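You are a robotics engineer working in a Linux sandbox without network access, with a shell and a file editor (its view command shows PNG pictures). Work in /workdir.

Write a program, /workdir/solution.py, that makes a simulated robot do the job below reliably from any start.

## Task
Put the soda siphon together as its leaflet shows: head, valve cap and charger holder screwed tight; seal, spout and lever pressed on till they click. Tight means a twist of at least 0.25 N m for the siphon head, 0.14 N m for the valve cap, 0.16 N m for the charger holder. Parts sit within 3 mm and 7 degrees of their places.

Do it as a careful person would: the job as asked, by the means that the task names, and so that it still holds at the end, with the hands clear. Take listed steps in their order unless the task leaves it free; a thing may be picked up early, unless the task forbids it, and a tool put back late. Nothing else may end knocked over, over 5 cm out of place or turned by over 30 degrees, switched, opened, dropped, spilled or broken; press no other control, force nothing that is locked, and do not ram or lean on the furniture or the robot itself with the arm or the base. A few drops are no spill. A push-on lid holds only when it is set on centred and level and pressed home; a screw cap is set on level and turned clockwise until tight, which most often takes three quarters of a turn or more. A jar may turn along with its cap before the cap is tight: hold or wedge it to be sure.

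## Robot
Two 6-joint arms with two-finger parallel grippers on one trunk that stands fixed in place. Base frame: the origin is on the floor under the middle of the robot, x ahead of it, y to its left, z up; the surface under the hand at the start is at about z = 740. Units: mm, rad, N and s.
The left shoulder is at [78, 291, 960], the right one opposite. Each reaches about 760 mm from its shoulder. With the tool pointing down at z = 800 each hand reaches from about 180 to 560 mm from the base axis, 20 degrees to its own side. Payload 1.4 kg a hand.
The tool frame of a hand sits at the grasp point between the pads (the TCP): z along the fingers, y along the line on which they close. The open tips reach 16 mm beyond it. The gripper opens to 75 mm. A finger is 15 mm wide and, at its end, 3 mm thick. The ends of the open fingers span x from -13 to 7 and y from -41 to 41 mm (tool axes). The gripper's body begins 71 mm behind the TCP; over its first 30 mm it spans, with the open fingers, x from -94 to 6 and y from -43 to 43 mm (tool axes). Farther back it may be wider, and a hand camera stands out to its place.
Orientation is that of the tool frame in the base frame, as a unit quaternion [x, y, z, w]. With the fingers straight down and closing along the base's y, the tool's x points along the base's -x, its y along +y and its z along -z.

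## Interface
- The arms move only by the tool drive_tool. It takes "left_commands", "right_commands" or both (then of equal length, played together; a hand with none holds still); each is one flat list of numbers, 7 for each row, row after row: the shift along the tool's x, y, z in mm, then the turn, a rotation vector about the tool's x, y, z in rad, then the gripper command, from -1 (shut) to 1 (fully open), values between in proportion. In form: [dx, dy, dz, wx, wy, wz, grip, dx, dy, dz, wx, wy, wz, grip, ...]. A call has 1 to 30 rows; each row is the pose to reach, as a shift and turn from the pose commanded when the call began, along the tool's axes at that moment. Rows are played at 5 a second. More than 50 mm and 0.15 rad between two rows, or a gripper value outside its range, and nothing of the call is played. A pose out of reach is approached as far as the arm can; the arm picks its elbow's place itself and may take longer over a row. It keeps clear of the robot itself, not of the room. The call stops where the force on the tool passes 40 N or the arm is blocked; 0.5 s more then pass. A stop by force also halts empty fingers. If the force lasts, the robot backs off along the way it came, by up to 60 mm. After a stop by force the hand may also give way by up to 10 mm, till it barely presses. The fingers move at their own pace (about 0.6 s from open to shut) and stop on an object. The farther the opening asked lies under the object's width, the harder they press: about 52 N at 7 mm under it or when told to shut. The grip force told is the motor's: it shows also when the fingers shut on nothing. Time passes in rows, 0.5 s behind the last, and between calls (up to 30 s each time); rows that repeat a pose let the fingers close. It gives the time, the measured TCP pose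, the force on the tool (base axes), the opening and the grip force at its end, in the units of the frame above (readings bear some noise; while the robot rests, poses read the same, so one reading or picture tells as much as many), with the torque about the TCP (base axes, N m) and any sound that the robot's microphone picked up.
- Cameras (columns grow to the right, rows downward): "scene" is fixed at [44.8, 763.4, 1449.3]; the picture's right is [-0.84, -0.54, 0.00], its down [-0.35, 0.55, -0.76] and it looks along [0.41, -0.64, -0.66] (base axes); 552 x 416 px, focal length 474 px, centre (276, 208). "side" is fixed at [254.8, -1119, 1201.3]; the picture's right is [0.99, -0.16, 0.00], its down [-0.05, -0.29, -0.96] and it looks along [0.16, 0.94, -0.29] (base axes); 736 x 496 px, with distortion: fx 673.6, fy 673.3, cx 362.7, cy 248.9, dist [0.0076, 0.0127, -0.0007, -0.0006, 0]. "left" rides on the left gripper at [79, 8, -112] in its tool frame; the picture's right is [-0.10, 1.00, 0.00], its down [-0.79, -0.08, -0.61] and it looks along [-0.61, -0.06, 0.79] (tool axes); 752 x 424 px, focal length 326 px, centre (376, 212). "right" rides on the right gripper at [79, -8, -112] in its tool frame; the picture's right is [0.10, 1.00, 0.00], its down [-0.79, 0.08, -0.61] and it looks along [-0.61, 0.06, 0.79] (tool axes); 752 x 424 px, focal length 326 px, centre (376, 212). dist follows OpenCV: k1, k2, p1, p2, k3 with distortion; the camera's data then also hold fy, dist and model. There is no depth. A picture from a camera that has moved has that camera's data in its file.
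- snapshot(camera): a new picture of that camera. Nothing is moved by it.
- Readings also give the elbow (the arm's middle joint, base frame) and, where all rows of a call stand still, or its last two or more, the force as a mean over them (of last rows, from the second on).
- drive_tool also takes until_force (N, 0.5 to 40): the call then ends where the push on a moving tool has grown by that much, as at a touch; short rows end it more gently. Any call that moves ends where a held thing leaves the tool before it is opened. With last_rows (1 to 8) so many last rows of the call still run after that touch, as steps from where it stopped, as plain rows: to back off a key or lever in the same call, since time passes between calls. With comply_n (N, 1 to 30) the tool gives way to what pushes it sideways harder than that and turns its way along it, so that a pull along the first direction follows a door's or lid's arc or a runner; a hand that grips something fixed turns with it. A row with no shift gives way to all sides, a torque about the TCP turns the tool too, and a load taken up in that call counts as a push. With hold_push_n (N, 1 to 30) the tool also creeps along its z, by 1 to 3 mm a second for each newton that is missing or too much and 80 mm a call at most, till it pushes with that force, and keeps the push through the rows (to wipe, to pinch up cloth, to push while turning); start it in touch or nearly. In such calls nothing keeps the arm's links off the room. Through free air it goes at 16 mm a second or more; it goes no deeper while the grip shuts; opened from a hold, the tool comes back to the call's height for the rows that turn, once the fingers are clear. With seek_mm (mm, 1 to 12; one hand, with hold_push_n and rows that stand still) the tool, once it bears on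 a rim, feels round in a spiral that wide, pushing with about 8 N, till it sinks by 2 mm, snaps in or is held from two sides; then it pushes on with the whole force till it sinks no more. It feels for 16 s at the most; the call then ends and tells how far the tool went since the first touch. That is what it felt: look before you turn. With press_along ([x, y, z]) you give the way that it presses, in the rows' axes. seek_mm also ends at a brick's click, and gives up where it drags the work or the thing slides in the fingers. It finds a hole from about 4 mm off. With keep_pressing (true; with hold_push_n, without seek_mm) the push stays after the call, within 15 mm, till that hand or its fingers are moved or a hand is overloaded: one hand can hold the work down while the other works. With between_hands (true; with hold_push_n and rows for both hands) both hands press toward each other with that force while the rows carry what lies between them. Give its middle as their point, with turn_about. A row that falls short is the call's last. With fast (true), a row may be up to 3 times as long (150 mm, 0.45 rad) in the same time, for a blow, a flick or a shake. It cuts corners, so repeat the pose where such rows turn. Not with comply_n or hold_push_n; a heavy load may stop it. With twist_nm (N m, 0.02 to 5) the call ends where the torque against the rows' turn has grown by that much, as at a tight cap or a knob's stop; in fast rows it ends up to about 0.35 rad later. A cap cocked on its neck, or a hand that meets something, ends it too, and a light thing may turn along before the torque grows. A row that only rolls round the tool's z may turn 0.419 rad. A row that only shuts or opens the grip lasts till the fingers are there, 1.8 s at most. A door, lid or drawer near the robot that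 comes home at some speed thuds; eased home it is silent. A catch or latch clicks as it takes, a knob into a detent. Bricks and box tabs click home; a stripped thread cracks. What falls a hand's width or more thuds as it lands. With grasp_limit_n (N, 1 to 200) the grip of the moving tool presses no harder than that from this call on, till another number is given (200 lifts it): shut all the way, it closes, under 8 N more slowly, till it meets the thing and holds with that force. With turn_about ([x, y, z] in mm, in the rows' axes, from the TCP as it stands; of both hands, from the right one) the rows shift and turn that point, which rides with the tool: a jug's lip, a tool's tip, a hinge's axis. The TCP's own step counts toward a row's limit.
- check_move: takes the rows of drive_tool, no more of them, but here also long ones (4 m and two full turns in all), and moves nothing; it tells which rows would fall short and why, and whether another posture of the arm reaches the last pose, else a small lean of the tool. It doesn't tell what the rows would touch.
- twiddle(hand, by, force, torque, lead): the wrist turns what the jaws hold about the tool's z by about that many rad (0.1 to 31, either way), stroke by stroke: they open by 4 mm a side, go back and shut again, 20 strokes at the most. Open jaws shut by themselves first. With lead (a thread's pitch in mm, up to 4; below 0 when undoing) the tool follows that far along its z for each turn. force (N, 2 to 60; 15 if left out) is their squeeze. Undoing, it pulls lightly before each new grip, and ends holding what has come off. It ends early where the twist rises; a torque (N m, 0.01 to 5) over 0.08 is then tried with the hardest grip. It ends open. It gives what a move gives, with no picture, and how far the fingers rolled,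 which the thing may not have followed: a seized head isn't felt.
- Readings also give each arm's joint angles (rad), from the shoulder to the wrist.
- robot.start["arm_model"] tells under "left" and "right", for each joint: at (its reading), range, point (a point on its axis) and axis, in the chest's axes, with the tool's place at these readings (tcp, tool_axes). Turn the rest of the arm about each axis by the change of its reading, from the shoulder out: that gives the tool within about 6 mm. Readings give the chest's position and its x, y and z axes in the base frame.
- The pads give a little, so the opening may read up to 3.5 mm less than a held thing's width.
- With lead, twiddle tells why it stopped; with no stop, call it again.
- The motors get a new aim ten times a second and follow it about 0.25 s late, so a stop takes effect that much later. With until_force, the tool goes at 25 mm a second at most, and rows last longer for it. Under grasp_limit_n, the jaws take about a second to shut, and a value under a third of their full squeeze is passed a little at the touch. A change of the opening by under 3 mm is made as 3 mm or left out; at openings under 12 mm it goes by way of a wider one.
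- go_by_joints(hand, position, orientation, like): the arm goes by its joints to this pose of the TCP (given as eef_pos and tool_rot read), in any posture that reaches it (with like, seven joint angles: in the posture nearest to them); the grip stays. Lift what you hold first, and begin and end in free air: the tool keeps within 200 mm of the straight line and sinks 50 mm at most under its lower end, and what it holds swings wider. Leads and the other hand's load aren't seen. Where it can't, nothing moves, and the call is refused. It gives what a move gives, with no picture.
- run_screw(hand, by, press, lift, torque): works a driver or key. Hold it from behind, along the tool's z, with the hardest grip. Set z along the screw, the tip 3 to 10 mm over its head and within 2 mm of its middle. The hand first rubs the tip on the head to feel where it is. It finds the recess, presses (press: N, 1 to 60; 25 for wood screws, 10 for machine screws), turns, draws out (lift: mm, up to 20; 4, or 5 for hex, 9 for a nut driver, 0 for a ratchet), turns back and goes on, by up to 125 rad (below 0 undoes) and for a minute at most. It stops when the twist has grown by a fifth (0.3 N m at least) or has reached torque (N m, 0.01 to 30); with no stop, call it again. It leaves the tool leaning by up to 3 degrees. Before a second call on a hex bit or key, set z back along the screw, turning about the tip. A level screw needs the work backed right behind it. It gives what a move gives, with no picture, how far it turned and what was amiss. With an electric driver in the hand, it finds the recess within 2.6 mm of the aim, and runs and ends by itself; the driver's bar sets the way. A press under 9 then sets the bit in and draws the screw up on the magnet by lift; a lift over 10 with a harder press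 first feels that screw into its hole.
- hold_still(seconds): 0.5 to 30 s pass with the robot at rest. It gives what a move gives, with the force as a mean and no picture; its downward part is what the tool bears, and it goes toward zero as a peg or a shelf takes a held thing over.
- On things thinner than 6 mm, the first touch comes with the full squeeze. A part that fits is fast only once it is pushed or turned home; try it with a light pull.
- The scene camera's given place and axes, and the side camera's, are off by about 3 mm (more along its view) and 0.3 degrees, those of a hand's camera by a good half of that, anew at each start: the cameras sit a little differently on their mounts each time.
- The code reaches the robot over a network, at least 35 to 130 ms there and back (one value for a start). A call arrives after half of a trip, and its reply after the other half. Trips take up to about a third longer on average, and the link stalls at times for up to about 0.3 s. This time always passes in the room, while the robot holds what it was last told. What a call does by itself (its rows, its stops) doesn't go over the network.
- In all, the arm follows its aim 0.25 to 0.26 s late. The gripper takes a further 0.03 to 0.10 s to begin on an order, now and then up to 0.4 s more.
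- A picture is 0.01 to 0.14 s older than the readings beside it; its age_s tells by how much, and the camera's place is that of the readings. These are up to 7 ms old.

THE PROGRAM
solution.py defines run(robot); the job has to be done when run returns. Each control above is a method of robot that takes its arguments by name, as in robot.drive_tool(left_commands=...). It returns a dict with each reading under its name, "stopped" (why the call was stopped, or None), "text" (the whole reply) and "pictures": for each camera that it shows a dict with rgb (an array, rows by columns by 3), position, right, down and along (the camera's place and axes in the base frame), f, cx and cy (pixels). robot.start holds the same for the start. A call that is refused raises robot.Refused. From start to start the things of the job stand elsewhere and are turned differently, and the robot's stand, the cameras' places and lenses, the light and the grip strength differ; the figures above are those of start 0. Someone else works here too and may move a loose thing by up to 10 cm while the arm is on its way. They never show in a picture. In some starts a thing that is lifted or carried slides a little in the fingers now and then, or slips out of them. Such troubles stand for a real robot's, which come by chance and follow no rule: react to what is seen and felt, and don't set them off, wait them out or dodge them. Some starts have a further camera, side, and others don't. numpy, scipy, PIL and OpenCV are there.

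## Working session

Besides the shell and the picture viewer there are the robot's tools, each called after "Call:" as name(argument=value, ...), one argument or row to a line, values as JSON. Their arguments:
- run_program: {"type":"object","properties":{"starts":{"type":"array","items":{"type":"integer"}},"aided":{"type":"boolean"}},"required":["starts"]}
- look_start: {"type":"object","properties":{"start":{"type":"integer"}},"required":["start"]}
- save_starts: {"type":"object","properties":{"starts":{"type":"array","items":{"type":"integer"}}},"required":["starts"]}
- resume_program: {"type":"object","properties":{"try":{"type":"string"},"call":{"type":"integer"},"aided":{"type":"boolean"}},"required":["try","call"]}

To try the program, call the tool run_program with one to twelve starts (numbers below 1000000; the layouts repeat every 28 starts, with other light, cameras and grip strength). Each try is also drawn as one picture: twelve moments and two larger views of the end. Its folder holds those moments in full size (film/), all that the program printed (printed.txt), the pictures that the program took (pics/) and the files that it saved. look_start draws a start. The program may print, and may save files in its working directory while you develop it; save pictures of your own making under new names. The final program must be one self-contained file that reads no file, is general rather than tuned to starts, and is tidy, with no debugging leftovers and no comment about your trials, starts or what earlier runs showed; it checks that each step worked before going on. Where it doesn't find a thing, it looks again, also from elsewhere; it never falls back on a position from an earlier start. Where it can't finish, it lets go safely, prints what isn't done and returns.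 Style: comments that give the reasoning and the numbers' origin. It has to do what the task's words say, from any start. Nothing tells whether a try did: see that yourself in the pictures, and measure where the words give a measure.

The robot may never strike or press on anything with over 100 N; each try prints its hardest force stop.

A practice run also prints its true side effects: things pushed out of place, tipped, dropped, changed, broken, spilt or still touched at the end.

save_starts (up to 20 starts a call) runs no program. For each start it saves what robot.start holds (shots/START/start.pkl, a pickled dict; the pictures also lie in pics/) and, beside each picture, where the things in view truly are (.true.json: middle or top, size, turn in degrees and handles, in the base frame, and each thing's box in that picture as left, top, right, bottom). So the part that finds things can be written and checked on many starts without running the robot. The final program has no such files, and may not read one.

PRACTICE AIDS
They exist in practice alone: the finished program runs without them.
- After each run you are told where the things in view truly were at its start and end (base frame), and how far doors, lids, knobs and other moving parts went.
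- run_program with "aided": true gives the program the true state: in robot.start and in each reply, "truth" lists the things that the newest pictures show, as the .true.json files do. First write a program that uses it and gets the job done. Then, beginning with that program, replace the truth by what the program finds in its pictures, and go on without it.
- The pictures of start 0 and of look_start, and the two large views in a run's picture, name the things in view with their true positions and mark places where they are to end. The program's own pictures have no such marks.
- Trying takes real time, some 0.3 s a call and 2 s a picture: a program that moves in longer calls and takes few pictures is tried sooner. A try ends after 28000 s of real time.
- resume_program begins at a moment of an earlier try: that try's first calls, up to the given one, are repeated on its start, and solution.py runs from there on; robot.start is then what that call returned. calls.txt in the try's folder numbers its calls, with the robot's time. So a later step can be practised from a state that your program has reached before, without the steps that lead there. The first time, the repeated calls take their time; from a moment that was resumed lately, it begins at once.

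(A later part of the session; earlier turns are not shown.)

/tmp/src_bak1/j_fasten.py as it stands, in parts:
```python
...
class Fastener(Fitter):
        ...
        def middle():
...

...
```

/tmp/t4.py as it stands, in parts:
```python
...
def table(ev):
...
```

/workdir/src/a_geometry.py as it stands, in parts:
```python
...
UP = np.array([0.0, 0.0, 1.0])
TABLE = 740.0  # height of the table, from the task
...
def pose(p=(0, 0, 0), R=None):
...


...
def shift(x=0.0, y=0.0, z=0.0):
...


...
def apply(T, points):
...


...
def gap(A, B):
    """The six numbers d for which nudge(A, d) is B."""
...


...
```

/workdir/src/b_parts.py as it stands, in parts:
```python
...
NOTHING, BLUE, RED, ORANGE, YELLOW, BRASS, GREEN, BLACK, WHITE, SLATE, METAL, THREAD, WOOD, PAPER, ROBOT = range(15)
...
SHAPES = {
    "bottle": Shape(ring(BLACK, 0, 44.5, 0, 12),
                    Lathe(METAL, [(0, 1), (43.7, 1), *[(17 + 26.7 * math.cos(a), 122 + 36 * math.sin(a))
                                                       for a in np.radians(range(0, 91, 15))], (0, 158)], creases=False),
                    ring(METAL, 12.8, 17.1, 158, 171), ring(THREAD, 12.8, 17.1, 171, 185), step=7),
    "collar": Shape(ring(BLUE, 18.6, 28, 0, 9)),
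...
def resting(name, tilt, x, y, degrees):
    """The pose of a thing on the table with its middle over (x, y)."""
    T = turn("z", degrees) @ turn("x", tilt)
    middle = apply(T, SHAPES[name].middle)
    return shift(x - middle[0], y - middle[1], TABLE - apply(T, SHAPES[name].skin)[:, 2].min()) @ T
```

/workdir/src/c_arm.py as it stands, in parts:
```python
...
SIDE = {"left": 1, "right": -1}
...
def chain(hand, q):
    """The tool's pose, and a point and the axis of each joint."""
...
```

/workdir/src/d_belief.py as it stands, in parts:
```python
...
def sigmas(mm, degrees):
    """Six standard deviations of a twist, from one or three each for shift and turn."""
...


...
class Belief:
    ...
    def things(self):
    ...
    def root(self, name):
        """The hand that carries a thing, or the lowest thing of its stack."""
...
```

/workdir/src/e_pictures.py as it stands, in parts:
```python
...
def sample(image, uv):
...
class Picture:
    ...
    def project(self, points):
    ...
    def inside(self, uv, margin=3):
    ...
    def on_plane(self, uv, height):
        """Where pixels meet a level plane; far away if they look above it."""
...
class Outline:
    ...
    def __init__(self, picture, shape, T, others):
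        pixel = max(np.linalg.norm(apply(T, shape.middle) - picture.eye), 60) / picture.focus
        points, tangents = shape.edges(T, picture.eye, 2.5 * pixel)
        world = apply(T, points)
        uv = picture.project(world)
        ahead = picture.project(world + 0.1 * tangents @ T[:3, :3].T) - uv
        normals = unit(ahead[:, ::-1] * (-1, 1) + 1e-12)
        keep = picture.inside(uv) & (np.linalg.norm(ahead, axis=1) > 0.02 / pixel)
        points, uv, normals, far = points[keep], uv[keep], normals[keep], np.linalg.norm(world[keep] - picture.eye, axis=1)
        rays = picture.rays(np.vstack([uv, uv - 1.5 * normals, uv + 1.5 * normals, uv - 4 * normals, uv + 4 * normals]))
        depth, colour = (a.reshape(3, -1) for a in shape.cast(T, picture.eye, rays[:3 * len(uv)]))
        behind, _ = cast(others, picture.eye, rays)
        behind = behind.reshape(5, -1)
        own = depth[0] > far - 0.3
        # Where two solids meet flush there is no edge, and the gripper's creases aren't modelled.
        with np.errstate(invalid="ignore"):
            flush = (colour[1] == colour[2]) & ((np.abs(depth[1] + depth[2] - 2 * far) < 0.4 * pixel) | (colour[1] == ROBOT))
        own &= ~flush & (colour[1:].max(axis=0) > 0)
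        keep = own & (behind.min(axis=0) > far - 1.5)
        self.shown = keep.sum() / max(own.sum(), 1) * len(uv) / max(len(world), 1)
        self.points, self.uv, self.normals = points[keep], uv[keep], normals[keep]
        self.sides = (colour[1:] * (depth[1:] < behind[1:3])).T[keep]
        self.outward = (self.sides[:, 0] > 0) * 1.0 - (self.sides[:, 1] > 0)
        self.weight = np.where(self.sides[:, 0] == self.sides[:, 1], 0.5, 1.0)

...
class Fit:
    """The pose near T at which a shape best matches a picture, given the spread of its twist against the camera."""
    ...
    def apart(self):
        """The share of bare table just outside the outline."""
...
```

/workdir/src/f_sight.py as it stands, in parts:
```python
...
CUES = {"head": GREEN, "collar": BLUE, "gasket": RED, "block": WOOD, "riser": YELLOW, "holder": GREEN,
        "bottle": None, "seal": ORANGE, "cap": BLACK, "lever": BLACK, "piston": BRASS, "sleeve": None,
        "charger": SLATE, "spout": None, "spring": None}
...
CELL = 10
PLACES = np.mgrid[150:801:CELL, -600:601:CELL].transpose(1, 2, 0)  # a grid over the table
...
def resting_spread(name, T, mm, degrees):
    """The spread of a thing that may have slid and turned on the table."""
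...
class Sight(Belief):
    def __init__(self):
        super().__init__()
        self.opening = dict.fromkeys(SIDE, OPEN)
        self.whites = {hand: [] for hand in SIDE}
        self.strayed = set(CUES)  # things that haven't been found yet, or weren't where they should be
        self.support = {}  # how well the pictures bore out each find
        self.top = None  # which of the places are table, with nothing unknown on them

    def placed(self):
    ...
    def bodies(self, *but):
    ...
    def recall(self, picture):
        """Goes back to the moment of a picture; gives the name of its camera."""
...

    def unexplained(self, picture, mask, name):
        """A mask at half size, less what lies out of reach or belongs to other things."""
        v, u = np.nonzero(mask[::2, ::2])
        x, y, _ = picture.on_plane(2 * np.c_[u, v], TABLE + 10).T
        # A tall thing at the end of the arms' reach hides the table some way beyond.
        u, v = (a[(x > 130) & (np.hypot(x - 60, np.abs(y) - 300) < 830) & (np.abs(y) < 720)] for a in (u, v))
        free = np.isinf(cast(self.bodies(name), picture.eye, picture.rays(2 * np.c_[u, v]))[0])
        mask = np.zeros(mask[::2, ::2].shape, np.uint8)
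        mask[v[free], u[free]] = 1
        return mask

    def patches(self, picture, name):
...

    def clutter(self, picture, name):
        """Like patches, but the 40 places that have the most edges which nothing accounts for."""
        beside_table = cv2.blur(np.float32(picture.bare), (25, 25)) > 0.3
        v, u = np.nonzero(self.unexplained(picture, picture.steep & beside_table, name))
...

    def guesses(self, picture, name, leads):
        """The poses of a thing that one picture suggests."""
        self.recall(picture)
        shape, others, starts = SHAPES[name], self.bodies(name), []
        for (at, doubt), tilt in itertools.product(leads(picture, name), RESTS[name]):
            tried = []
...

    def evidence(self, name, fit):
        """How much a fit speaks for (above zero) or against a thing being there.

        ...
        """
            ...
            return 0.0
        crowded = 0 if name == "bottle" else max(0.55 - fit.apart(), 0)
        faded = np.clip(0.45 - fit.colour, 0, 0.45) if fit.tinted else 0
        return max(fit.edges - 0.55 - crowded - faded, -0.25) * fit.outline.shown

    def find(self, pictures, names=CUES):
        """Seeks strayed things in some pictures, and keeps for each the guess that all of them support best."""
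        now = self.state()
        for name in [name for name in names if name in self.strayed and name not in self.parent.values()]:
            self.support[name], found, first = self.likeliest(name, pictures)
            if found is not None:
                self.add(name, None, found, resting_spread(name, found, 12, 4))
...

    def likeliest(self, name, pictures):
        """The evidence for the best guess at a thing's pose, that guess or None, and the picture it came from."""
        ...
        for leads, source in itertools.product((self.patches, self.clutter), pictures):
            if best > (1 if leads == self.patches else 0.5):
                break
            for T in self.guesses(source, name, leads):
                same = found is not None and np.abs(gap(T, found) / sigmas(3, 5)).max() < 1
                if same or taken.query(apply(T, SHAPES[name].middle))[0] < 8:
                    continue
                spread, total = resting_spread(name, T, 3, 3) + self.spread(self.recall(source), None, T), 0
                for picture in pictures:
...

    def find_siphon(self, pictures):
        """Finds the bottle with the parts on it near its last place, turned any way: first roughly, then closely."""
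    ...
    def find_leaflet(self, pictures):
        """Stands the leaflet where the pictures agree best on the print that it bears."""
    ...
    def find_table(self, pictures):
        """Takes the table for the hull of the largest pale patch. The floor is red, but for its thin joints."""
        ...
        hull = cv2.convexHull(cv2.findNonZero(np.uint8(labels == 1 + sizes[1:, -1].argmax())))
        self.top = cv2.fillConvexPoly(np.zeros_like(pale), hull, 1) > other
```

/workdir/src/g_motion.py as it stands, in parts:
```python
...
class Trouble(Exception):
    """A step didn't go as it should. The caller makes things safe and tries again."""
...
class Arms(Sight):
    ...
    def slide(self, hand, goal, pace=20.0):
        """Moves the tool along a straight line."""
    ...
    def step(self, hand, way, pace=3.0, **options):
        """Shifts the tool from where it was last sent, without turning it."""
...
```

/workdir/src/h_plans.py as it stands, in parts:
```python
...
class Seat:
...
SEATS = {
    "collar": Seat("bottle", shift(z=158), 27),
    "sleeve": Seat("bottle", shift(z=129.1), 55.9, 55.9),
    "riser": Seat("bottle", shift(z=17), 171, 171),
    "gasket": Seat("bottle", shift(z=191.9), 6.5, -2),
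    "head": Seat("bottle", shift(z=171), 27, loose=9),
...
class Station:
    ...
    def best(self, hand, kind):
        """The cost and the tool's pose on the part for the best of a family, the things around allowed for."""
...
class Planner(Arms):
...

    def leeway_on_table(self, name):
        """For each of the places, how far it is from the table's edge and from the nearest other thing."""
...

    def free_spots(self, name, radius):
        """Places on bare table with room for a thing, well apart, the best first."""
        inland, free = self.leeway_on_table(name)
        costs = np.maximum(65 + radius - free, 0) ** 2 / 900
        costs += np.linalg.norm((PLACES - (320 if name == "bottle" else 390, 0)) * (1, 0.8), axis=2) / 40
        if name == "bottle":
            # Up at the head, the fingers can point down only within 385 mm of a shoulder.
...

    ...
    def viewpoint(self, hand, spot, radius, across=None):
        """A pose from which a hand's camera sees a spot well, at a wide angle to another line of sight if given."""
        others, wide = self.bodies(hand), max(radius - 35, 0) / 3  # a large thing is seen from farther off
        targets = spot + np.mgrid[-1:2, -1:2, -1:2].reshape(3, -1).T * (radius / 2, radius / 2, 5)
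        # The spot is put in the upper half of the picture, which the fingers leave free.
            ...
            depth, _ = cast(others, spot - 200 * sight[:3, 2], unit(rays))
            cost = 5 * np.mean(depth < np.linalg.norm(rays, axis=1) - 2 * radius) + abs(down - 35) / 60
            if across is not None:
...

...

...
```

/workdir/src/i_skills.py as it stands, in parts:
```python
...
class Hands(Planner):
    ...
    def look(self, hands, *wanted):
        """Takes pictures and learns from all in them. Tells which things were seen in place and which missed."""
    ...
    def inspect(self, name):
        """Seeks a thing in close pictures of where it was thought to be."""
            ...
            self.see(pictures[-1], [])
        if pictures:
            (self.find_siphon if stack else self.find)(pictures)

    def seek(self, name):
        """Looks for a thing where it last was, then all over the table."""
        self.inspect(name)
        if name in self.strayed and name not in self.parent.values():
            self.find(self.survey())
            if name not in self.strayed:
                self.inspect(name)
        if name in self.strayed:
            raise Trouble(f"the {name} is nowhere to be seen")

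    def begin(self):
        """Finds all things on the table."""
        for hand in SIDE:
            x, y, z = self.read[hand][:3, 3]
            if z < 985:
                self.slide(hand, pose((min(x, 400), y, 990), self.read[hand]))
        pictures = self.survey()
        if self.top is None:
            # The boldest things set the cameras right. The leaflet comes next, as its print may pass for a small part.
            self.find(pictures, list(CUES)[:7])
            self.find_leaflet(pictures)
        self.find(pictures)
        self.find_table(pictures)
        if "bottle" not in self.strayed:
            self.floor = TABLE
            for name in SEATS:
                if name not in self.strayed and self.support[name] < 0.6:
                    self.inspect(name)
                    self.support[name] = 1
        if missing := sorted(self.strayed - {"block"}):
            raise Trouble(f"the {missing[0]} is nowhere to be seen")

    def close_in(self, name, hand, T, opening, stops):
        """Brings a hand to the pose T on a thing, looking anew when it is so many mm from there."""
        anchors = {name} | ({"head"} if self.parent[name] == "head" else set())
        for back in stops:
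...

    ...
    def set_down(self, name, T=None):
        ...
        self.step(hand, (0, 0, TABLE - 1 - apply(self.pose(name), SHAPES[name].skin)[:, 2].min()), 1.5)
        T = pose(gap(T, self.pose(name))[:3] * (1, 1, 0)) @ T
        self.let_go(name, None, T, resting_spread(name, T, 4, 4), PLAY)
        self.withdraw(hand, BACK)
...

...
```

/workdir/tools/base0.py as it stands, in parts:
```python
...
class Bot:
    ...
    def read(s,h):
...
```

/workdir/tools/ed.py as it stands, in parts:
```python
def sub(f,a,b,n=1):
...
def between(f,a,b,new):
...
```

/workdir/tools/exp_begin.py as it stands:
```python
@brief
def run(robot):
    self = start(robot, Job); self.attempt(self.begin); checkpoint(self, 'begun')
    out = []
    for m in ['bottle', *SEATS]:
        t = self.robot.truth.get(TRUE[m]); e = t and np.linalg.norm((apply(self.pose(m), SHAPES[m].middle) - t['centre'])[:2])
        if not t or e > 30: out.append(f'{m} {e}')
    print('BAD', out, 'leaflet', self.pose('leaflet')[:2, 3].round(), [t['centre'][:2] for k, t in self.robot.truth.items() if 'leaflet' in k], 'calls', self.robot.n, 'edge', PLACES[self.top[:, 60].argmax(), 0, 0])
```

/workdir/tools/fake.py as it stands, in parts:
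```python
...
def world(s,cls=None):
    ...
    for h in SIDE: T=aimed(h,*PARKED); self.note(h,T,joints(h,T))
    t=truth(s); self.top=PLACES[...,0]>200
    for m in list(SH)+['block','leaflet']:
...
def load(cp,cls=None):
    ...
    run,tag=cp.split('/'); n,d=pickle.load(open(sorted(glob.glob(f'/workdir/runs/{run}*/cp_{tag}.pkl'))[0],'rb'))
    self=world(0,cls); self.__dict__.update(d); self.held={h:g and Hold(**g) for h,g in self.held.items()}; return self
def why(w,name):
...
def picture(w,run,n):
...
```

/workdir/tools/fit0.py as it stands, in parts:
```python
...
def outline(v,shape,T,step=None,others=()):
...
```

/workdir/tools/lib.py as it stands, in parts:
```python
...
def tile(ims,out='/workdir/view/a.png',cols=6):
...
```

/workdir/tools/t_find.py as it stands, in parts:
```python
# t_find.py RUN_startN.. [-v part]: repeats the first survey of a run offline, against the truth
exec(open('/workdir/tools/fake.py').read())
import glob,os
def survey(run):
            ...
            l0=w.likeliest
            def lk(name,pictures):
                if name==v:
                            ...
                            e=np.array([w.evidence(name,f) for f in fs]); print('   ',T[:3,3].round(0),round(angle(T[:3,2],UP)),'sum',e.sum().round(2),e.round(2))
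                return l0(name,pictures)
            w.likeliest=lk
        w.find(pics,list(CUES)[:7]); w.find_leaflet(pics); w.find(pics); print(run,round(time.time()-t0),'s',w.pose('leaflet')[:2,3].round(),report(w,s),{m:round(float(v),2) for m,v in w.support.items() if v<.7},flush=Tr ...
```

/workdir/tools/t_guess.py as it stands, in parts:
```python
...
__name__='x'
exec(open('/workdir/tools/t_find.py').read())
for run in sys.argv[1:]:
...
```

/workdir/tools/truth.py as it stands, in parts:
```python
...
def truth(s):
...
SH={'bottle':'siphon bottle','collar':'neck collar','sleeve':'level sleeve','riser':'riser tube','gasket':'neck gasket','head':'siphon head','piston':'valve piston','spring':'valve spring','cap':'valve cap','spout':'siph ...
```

```bash
cd /workdir; export OPENBLAS_NUM_THREADS=1; rm -f view/a.png; cat > /tmp/t.py <<'EOF'
import sys; sys.argv=['x']; __name__='x'
exec(open('/workdir/tools/t_find.py').read())
ims=[]
for run,m,args in (('041_start2864','lever',(-90,213,-184,52)),('041_start2859','sleeve',(0,373,455,0))):
    w,pics,s=survey(run); w.find(pics,list(CUES)[:4]); off=(apply(w.pose('collar'),SHAPES['collar'].middle)-truth(s%28)[SH['collar']]['centre'])[:2]
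    ns=[int(os.path.basename(f)[1:5]) for f in sorted(glob.glob(f'runs/{run}/o*.pkl'))][12:62]; k=0
    for i,p in enumerate(itertools.chain(pics,(picture(w,run,n) for n in ns))):
        T=shift(*off)@resting(m,*args); w.recall(p); uv=p.project(apply(T,SHAPES[m].middle))
        if not p.inside(uv,20): continue
        f=Fit(p,SHAPES[m],T,resting_spread(m,T,6,4),w.bodies())
        if f.outline.shown<.5: continue
        print(m,i,f.T[:2,3].round(),len(f.outline),'edges %.2f col %.2f apart %.2f shown %.2f ev %.2f'%(f.edges,f.colour,f.apart(),f.outline.shown,w.evidence(m,f)))
        if k<4:
            k+=1; c=lambda a: cv2.resize(cv2.getRectSubPix(np.uint8(a),(124,124),tuple(map(float,uv))),None,fx=2,fy=2,interpolation=2)[::-1,::-1]
            ims+= [c(255*(p.rgb/255)**(.5 if m=='lever' else 2)),c(np.dstack([p.colours[BLACK],p.bare,p.steep])*255),c(np.dstack([np.linalg.norm(p.directions,axis=2)*255]*3))]
tile(ims,cols=6)
EOF
python /tmp/t.py
```

```text
lever 9 [ 208. -220.] 117 edges 0.86 col 0.30 apart 0.28 shown 0.97 ev -0.11
lever 10 [ 208. -224.] 110 edges 0.93 col 0.53 apart 0.13 shown 1.00 ev -0.04
lever 12 [ 206. -235.] 163 edges 0.72 col 0.31 apart 0.22 shown 1.00 ev -0.25
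lever 17 [ 204. -219.] 74 edges 0.83 col 0.49 apart 0.25 shown 1.00 ev -0.02
lever 21 [ 208. -220.] 119 edges 0.89 col 0.38 apart 0.39 shown 0.97 ev 0.11
lever 29 [ 204. -222.] 110 edges 0.94 col 0.49 apart 0.23 shown 0.73 ev 0.05
lever 32 [ 208. -223.] 114 edges 0.90 col 0.58 apart 0.10 shown 1.00 ev -0.10
lever 38 [ 204. -222.] 70 edges 0.85 col 0.48 apart 0.30 shown 1.00 ev 0.06
lever 51 [ 209. -223.] 112 edges 0.85 col 0.30 apart 0.02 shown 0.87 ev -0.22
lever 60 [ 207. -219.] 109 edges 0.81 col 0.37 apart 0.19 shown 0.97 ev -0.18
lever 61 [ 208. -224.] 121 edges 0.49 col 0.33 apart 0.01 shown 0.86 ev -0.21
sleeve 0 [362. 457.] 95 edges 0.48 col 0.00 apart 0.83 shown 1.00 ev -0.07
sleeve 5 [364. 457.] 102 edges 0.46 col 0.00 apart 0.80 shown 1.00 ev -0.09
sleeve 16 [362. 457.] 97 edges 0.57 col 0.00 apart 0.69 shown 1.00 ev 0.02
sleeve 20 [364. 457.] 98 edges 0.47 col 0.00 apart 0.81 shown 1.00 ev -0.08
sleeve 29 [364. 457.] 102 edges 0.46 col 0.00 apart 0.85 shown 1.00 ev -0.09
sleeve 36 [363. 457.] 103 edges 0.48 col 0.00 apart 0.81 shown 1.00 ev -0.07
sleeve 40 [364. 457.] 102 edges 0.46 col 0.00 apart 0.85 shown 1.00 ev -0.09
sleeve 45 [362. 458.] 98 edges 0.53 col 0.00 apart 0.82 shown 1.00 ev -0.02
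sleeve 50 [363. 457.] 101 edges 0.45 col 0.00 apart 0.76 shown 1.00 ev -0.10
sleeve 55 [361. 459.] 64 edges 0.77 col 0.00 apart 0.73 shown 0.65 ev 0.15
sleeve 59 [364. 457.] 104 edges 0.45 col 0.00 apart 0.81 shown 1.00 ev -0.10
```

View /workdir/view/a.png

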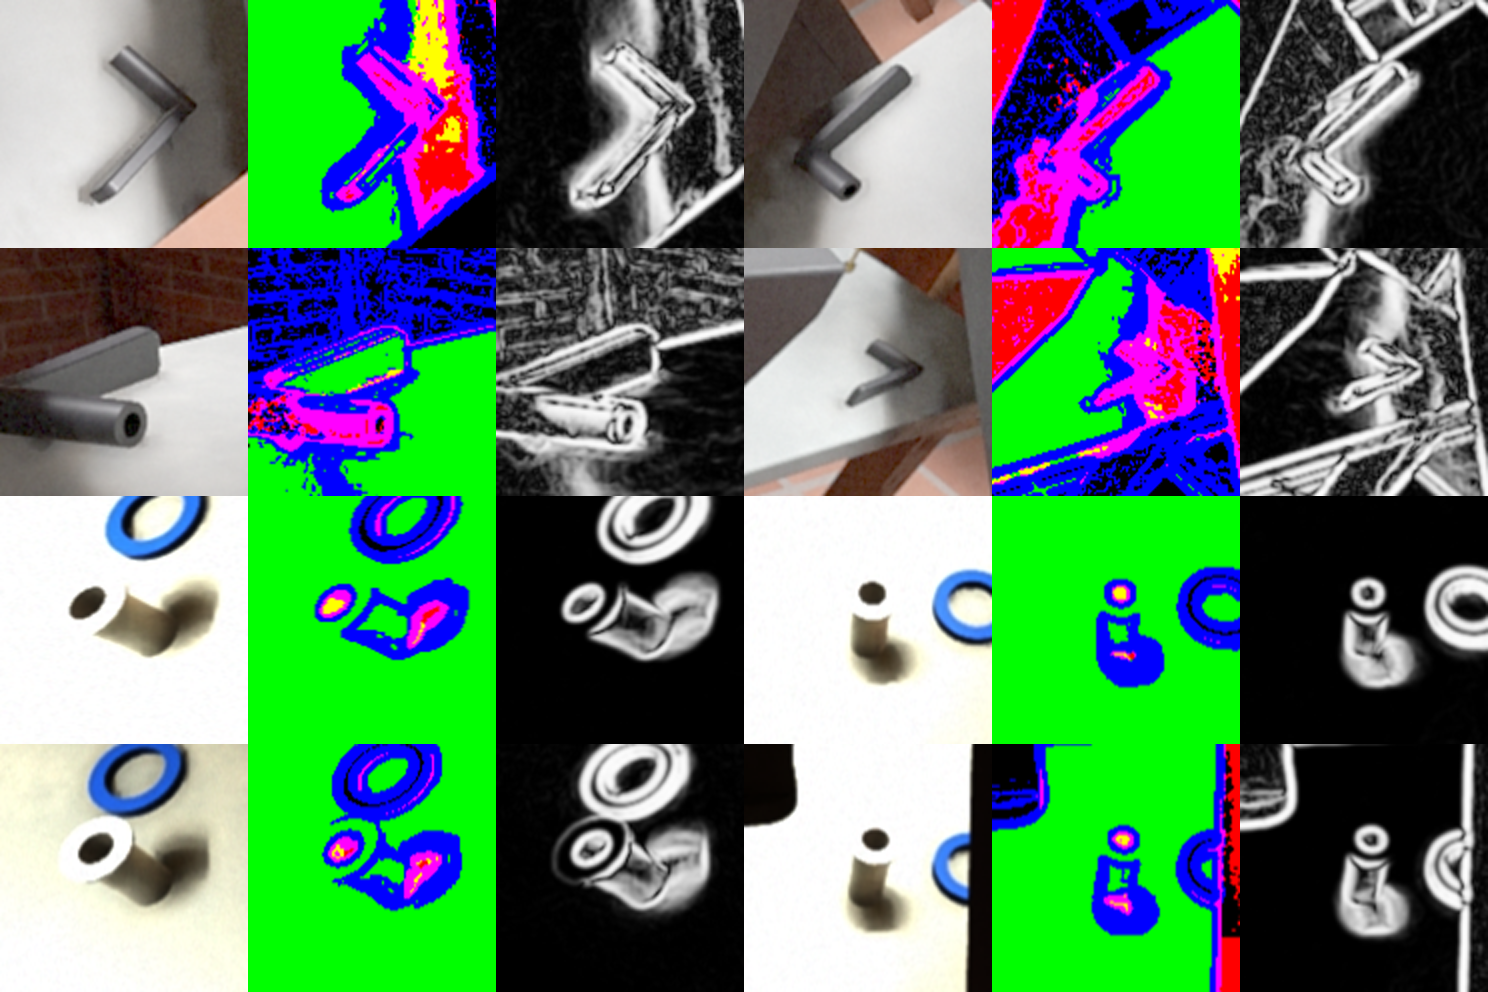

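```bash
cd /workdir; export OPENBLAS_NUM_THREADS=1; cat > /tmp/e.py <<'EOF'
exec(open('/workdir/tools/ed.py').read())
# saturated edges are unobservable
sub('e_pictures.py','''        keep = own & (behind.min(axis=0) > far - 1.5)
''','''        keep = own & (behind.min(axis=0) > far - 1.5)
        if (colour == WHITE).any():  # white on a burnt-out table has no edge to show
            keep &= sum(sample(picture.smooth, (uv + k * normals)[None])[0].max(axis=1) < 247 for k in (-2, 2)) > 0
''')
sub('f_sight.py','''        self.top = None  # which of the places are table, with nothing unknown on them
''','''        # For each of the places: how far it is from the table's edge, and whether nothing unknown lies on it.
        self.inland, self.vacant = np.full(PLACES.shape[:2], 99, np.float32), None
''')
sub('f_sight.py','''        self.top = cv2.fillConvexPoly(np.zeros_like(pale), hull, 1) > other
''','''        table = cv2.fillConvexPoly(np.zeros_like(pale), hull, 1)
        self.inland, self.vacant = CELL * (cv2.distanceTransform(table, cv2.DIST_L2, 5) - 0.5), table > other
''')
between('f_sight.py','    def clutter(self','    def guesses(','''    def on_table(self, points, margin):
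        return sample(self.inland, ((points[None, :, :2] - PLACES[0, 0]) / CELL)[..., ::-1])[0] > margin

    def clutter(self, picture, name):
        """Like patches, but the 15 places on the table that have the most edges which nothing accounts for."""
        sharp = picture.steep & (cv2.morphologyEx(picture.smooth[..., 1], cv2.MORPH_GRADIENT, np.ones((3, 3))) > 12)
        v, u = np.nonzero(self.unexplained(picture, sharp, name, 3))
        size = np.clip(SHAPES[name].radius, 15, 40)
        points = picture.on_plane(2 * np.c_[np.r_[u, 0], np.r_[v, 0]], TABLE + 5)
        cells, counts = np.unique(np.round(points[self.on_table(points, 15), :2] / size), axis=0, return_counts=True)
        return [(size * at, 0.45 * size) for at in cells[np.argsort(-counts)[:min(np.sum(counts > 4), 15)]]]

''')
sub('f_sight.py','''    def unexplained(self, picture, mask, name):
        """A mask at half size, less what lies out of reach or belongs to other things."""''','''    def unexplained(self, picture, mask, name, margin=0):
        """A mask at half size, less what lies out of reach, on other things or within a margin of them."""''')
sub('f_sight.py','''        mask = np.zeros(mask[::2, ::2].shape, np.uint8)
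        mask[v[free], u[free]] = 1
        return mask
''','''        masks = np.zeros((2, *mask[::2, ::2].shape), np.uint8)
        masks[free.astype(int), v, u] = 1
        return masks[1] & ~cv2.dilate(masks[0], np.ones((2 * margin + 1,) * 2))
''')
sub('f_sight.py','''        shape, others, starts = SHAPES[name], self.bodies(name), []
''','''        shape, others = SHAPES[name], self.bodies(name)
        starts = [(9, self.pose(name), 5)] if self.parent.get(name, name) is None else []  # it may not have moved
''')
sub('f_sight.py','''        crowded = 0 if name == "bottle" else max(0.55 - fit.apart(), 0)
        faded = np.clip(0.45 - fit.colour, 0, 0.45) if fit.tinted else 0
        return max(fit.edges - 0.55 - crowded - faded, -0.25) * fit.outline.shown
''','''        crowded = 0 if name == "bottle" else max(0.55 - fit.apart(), 0)
        tint = np.interp(fit.colour, (0, 0.25, 0.45, 1), (-0.4, -0.1, 0, 0.2)) if fit.tinted else 0
        return max(fit.edges - 0.55 - crowded / 2 + tint, -0.25) * fit.outline.shown
''')
sub('f_sight.py','''    def find(self, pictures, names=CUES):
        """Seeks strayed things in some pictures, and keeps for each the guess that all of them support best."""''','''    def find(self, pictures, names=CUES, near=None):
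        """Seeks strayed things in some pictures, or just near a spot in them, and keeps each one's best guess."""''')
sub('f_sight.py','self.likeliest(name, pictures)\n','self.likeliest(name, pictures, near)\n')
sub('f_sight.py','def likeliest(self, name, pictures):','def likeliest(self, name, pictures, near):')
sub('f_sight.py','''                same = found is not None and np.abs(gap(T, found) / sigmas(3, 5)).max() < 1
                if same or taken.query(apply(T, SHAPES[name].middle))[0] < 8:
                    continue
''','''                middle = apply(T, SHAPES[name].middle)
                if ((found is not None and np.abs(gap(T, found) / sigmas(3, 5)).max() < 1)
                        or (near is not None and math.dist(near[:2], middle[:2]) > 140)
                        or taken.query(middle)[0] < 8 or not self.on_table(middle[None], 0)):
                    continue
''')
sub('f_sight.py',"            if best > (1 if leads == self.patches else 0.5):","            if best > (1 if leads == self.patches else 0.4):")
# planner
between('h_plans.py','    def leeway_on_table(','        costs = np.maximum(65','''    def free_spots(self, name, radius):
        """Places on bare table with room for a thing, well apart, the best first."""
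        inland = CELL * (cv2.distanceTransform(np.uint8(self.vacant), cv2.DIST_L2, 5) - 0.5)
        free = cKDTree(np.vstack([apply(self.pose(other), SHAPES[other].skin)[:, :2]
                                  for other in self.things() if self.root(other) != name])).query(PLACES)[0]
''')
sub('h_plans.py','''        others, wide = self.bodies(hand), max(radius - 35, 0) / 3  # a large thing is seen from farther off
''','''        # A large thing is seen from farther off, and one on the table also from higher up, clear of its neighbours.
        low = spot[2] < TABLE + 60
        others, wide, steepness = self.bodies(hand), max(radius - 35, 0) / 3 + 6 * low, 55 if low else 35
''')
sub('h_plans.py','abs(down - 35) / 60','abs(down - steepness) / (30 if low else 60)')
# skills
sub('i_skills.py','''        if pictures:
            (self.find_siphon if stack else self.find)(pictures)
''','''        if pictures and stack:
            self.find_siphon(pictures)
        elif pictures:
            self.find(pictures, [name], spot)
''')
between('i_skills.py','    def seek(self','    def close_in(','''    def seek(self, name):
        """Looks for a thing where it last was, then all over the table. What shows but faintly gets a close look."""
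        if name in self.parent:
            self.inspect(name)
        if name in self.strayed and name not in self.parent.values():
            self.find(self.survey(), [name])
            if name not in self.strayed and self.support[name] < 0.6:
                self.inspect(name)
        if name in self.strayed:
            if not self.parent.get(name):
                raise Trouble(f"the {name} is nowhere to be seen")
            self.strayed.remove(name)  # it hasn't fallen off the siphon, so it is still on there

    def begin(self):
        """Finds all things on the table."""
        for hand in SIDE:
            x, y, z = self.read[hand][:3, 3]
            if z < 985 and self.floor > TABLE:
                self.slide(hand, pose((min(x, 400), y, 990), self.read[hand]))
        if self.floor > TABLE:
            pictures = self.survey()
            # The boldest things set the cameras right. The leaflet comes next, as its print may pass for a small part.
            self.find(pictures, list(CUES)[:7])
            if "bottle" in self.strayed:
                raise Trouble("the bottle is nowhere to be seen")
            self.find_leaflet(pictures)
            self.find_table(pictures)
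            self.find(pictures)
            self.floor = TABLE
        for name in SEATS:
            if name in self.strayed or self.support[name] < 0.5:
                self.seek(name)
                self.support[name] = 1

''')
sub('i_skills.py','''        T = pose(gap(T, self.pose(name))[:3] * (1, 1, 0)) @ T
''','''        off = gap(T, self.pose(name))[:3]
        if np.linalg.norm(off) > 8 or apply(self.pose(name), SHAPES[name].skin)[:, 2].min() > TABLE + 3:
            self.vacant &= np.linalg.norm(PLACES - T[:2, 3], axis=2) > 30
            self.step(hand, 30 * UP)
            raise Trouble(f"the {name} doesn't come down on the table")
        T = pose(off * (1, 1, 0)) @ T
''')
sub('h_plans.py','Seat("bottle", shift(z=17), 171, 171)','Seat("bottle", shift(z=18.5), 169.5, 169.5)')
sub('h_plans.py','Seat("bottle", shift(z=191.9), 6.5, -2)','Seat("bottle", shift(z=191.9), 6.5, -2)')
sub('tools/exp_begin.py',"self.top[:, 60]","self.vacant[:, 60]")
sub('tools/fake.py',"self.top=PLACES[...,0]>200","self.vacant=PLACES[...,0]>200")
sub('tools/fake.py',"self.__dict__.update(d); self.held","self.__dict__.update(d); self.vacant=d.get('top',self.vacant); self.held")
sub('tools/t_find.py',"w.find_leaflet(pics); w.find(pics); print","w.find_leaflet(pics); w.find_table(pics); w.find(pics); print")
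sub('tools/t_find.py',"def lk(name,pictures):","def lk(name,pictures,near):")
sub('tools/t_find.py',"l0(name,pictures)","l0(name,pictures,near)")
EOF
python /tmp/e.py; python tools/t_find.py 041_start2864 041_start2843 040_start2831 041_start2841 & python tools/t_find.py 041_start2859 041_start2842 040_start2828 041_start2844; wait
```

```text
041_start2859 36 s [744. 247.] [] {'sleeve': 0.44, 'spring': 0.45}
041_start2864 40 s [ 792. -184.] [] {'lever': 0.4, 'piston': 0.66}
041_start2842 40 s [697.   1.] [] {}
041_start2843 57 s [698.  53.] [] {'bottle': 0.65, 'spout': 0.61}
040_start2828 55 s [712.  78.] [] {'sleeve': 0.48, 'spout': 0.63, 'spring': 0.69}
040_start2831 59 s [744. 247.] [] {'sleeve': 0.6, 'spring': 0.35}
041_start2844 59 s [686.  89.] [] {'bottle': 0.55, 'sleeve': 0.46}
041_start2841 83 s [656. 173.] [] {'sleeve': 0.57, 'spout': 0.36}
```

```bash
cd /workdir && ls && wc -l src/*.py
```

```text
pics
runs
shots
solution.py
src
start0
tools
view
   280 src/a_geometry.py
    84 src/b_parts.py
   141 src/c_arm.py
   134 src/d_belief.py
   220 src/e_pictures.py
   293 src/f_sight.py
   199 src/g_motion.py
   313 src/h_plans.py
   355 src/i_skills.py
   199 src/j_fasten.py
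   119 src/k_job.py
    88 src/z_debug.py
  2425 total
```

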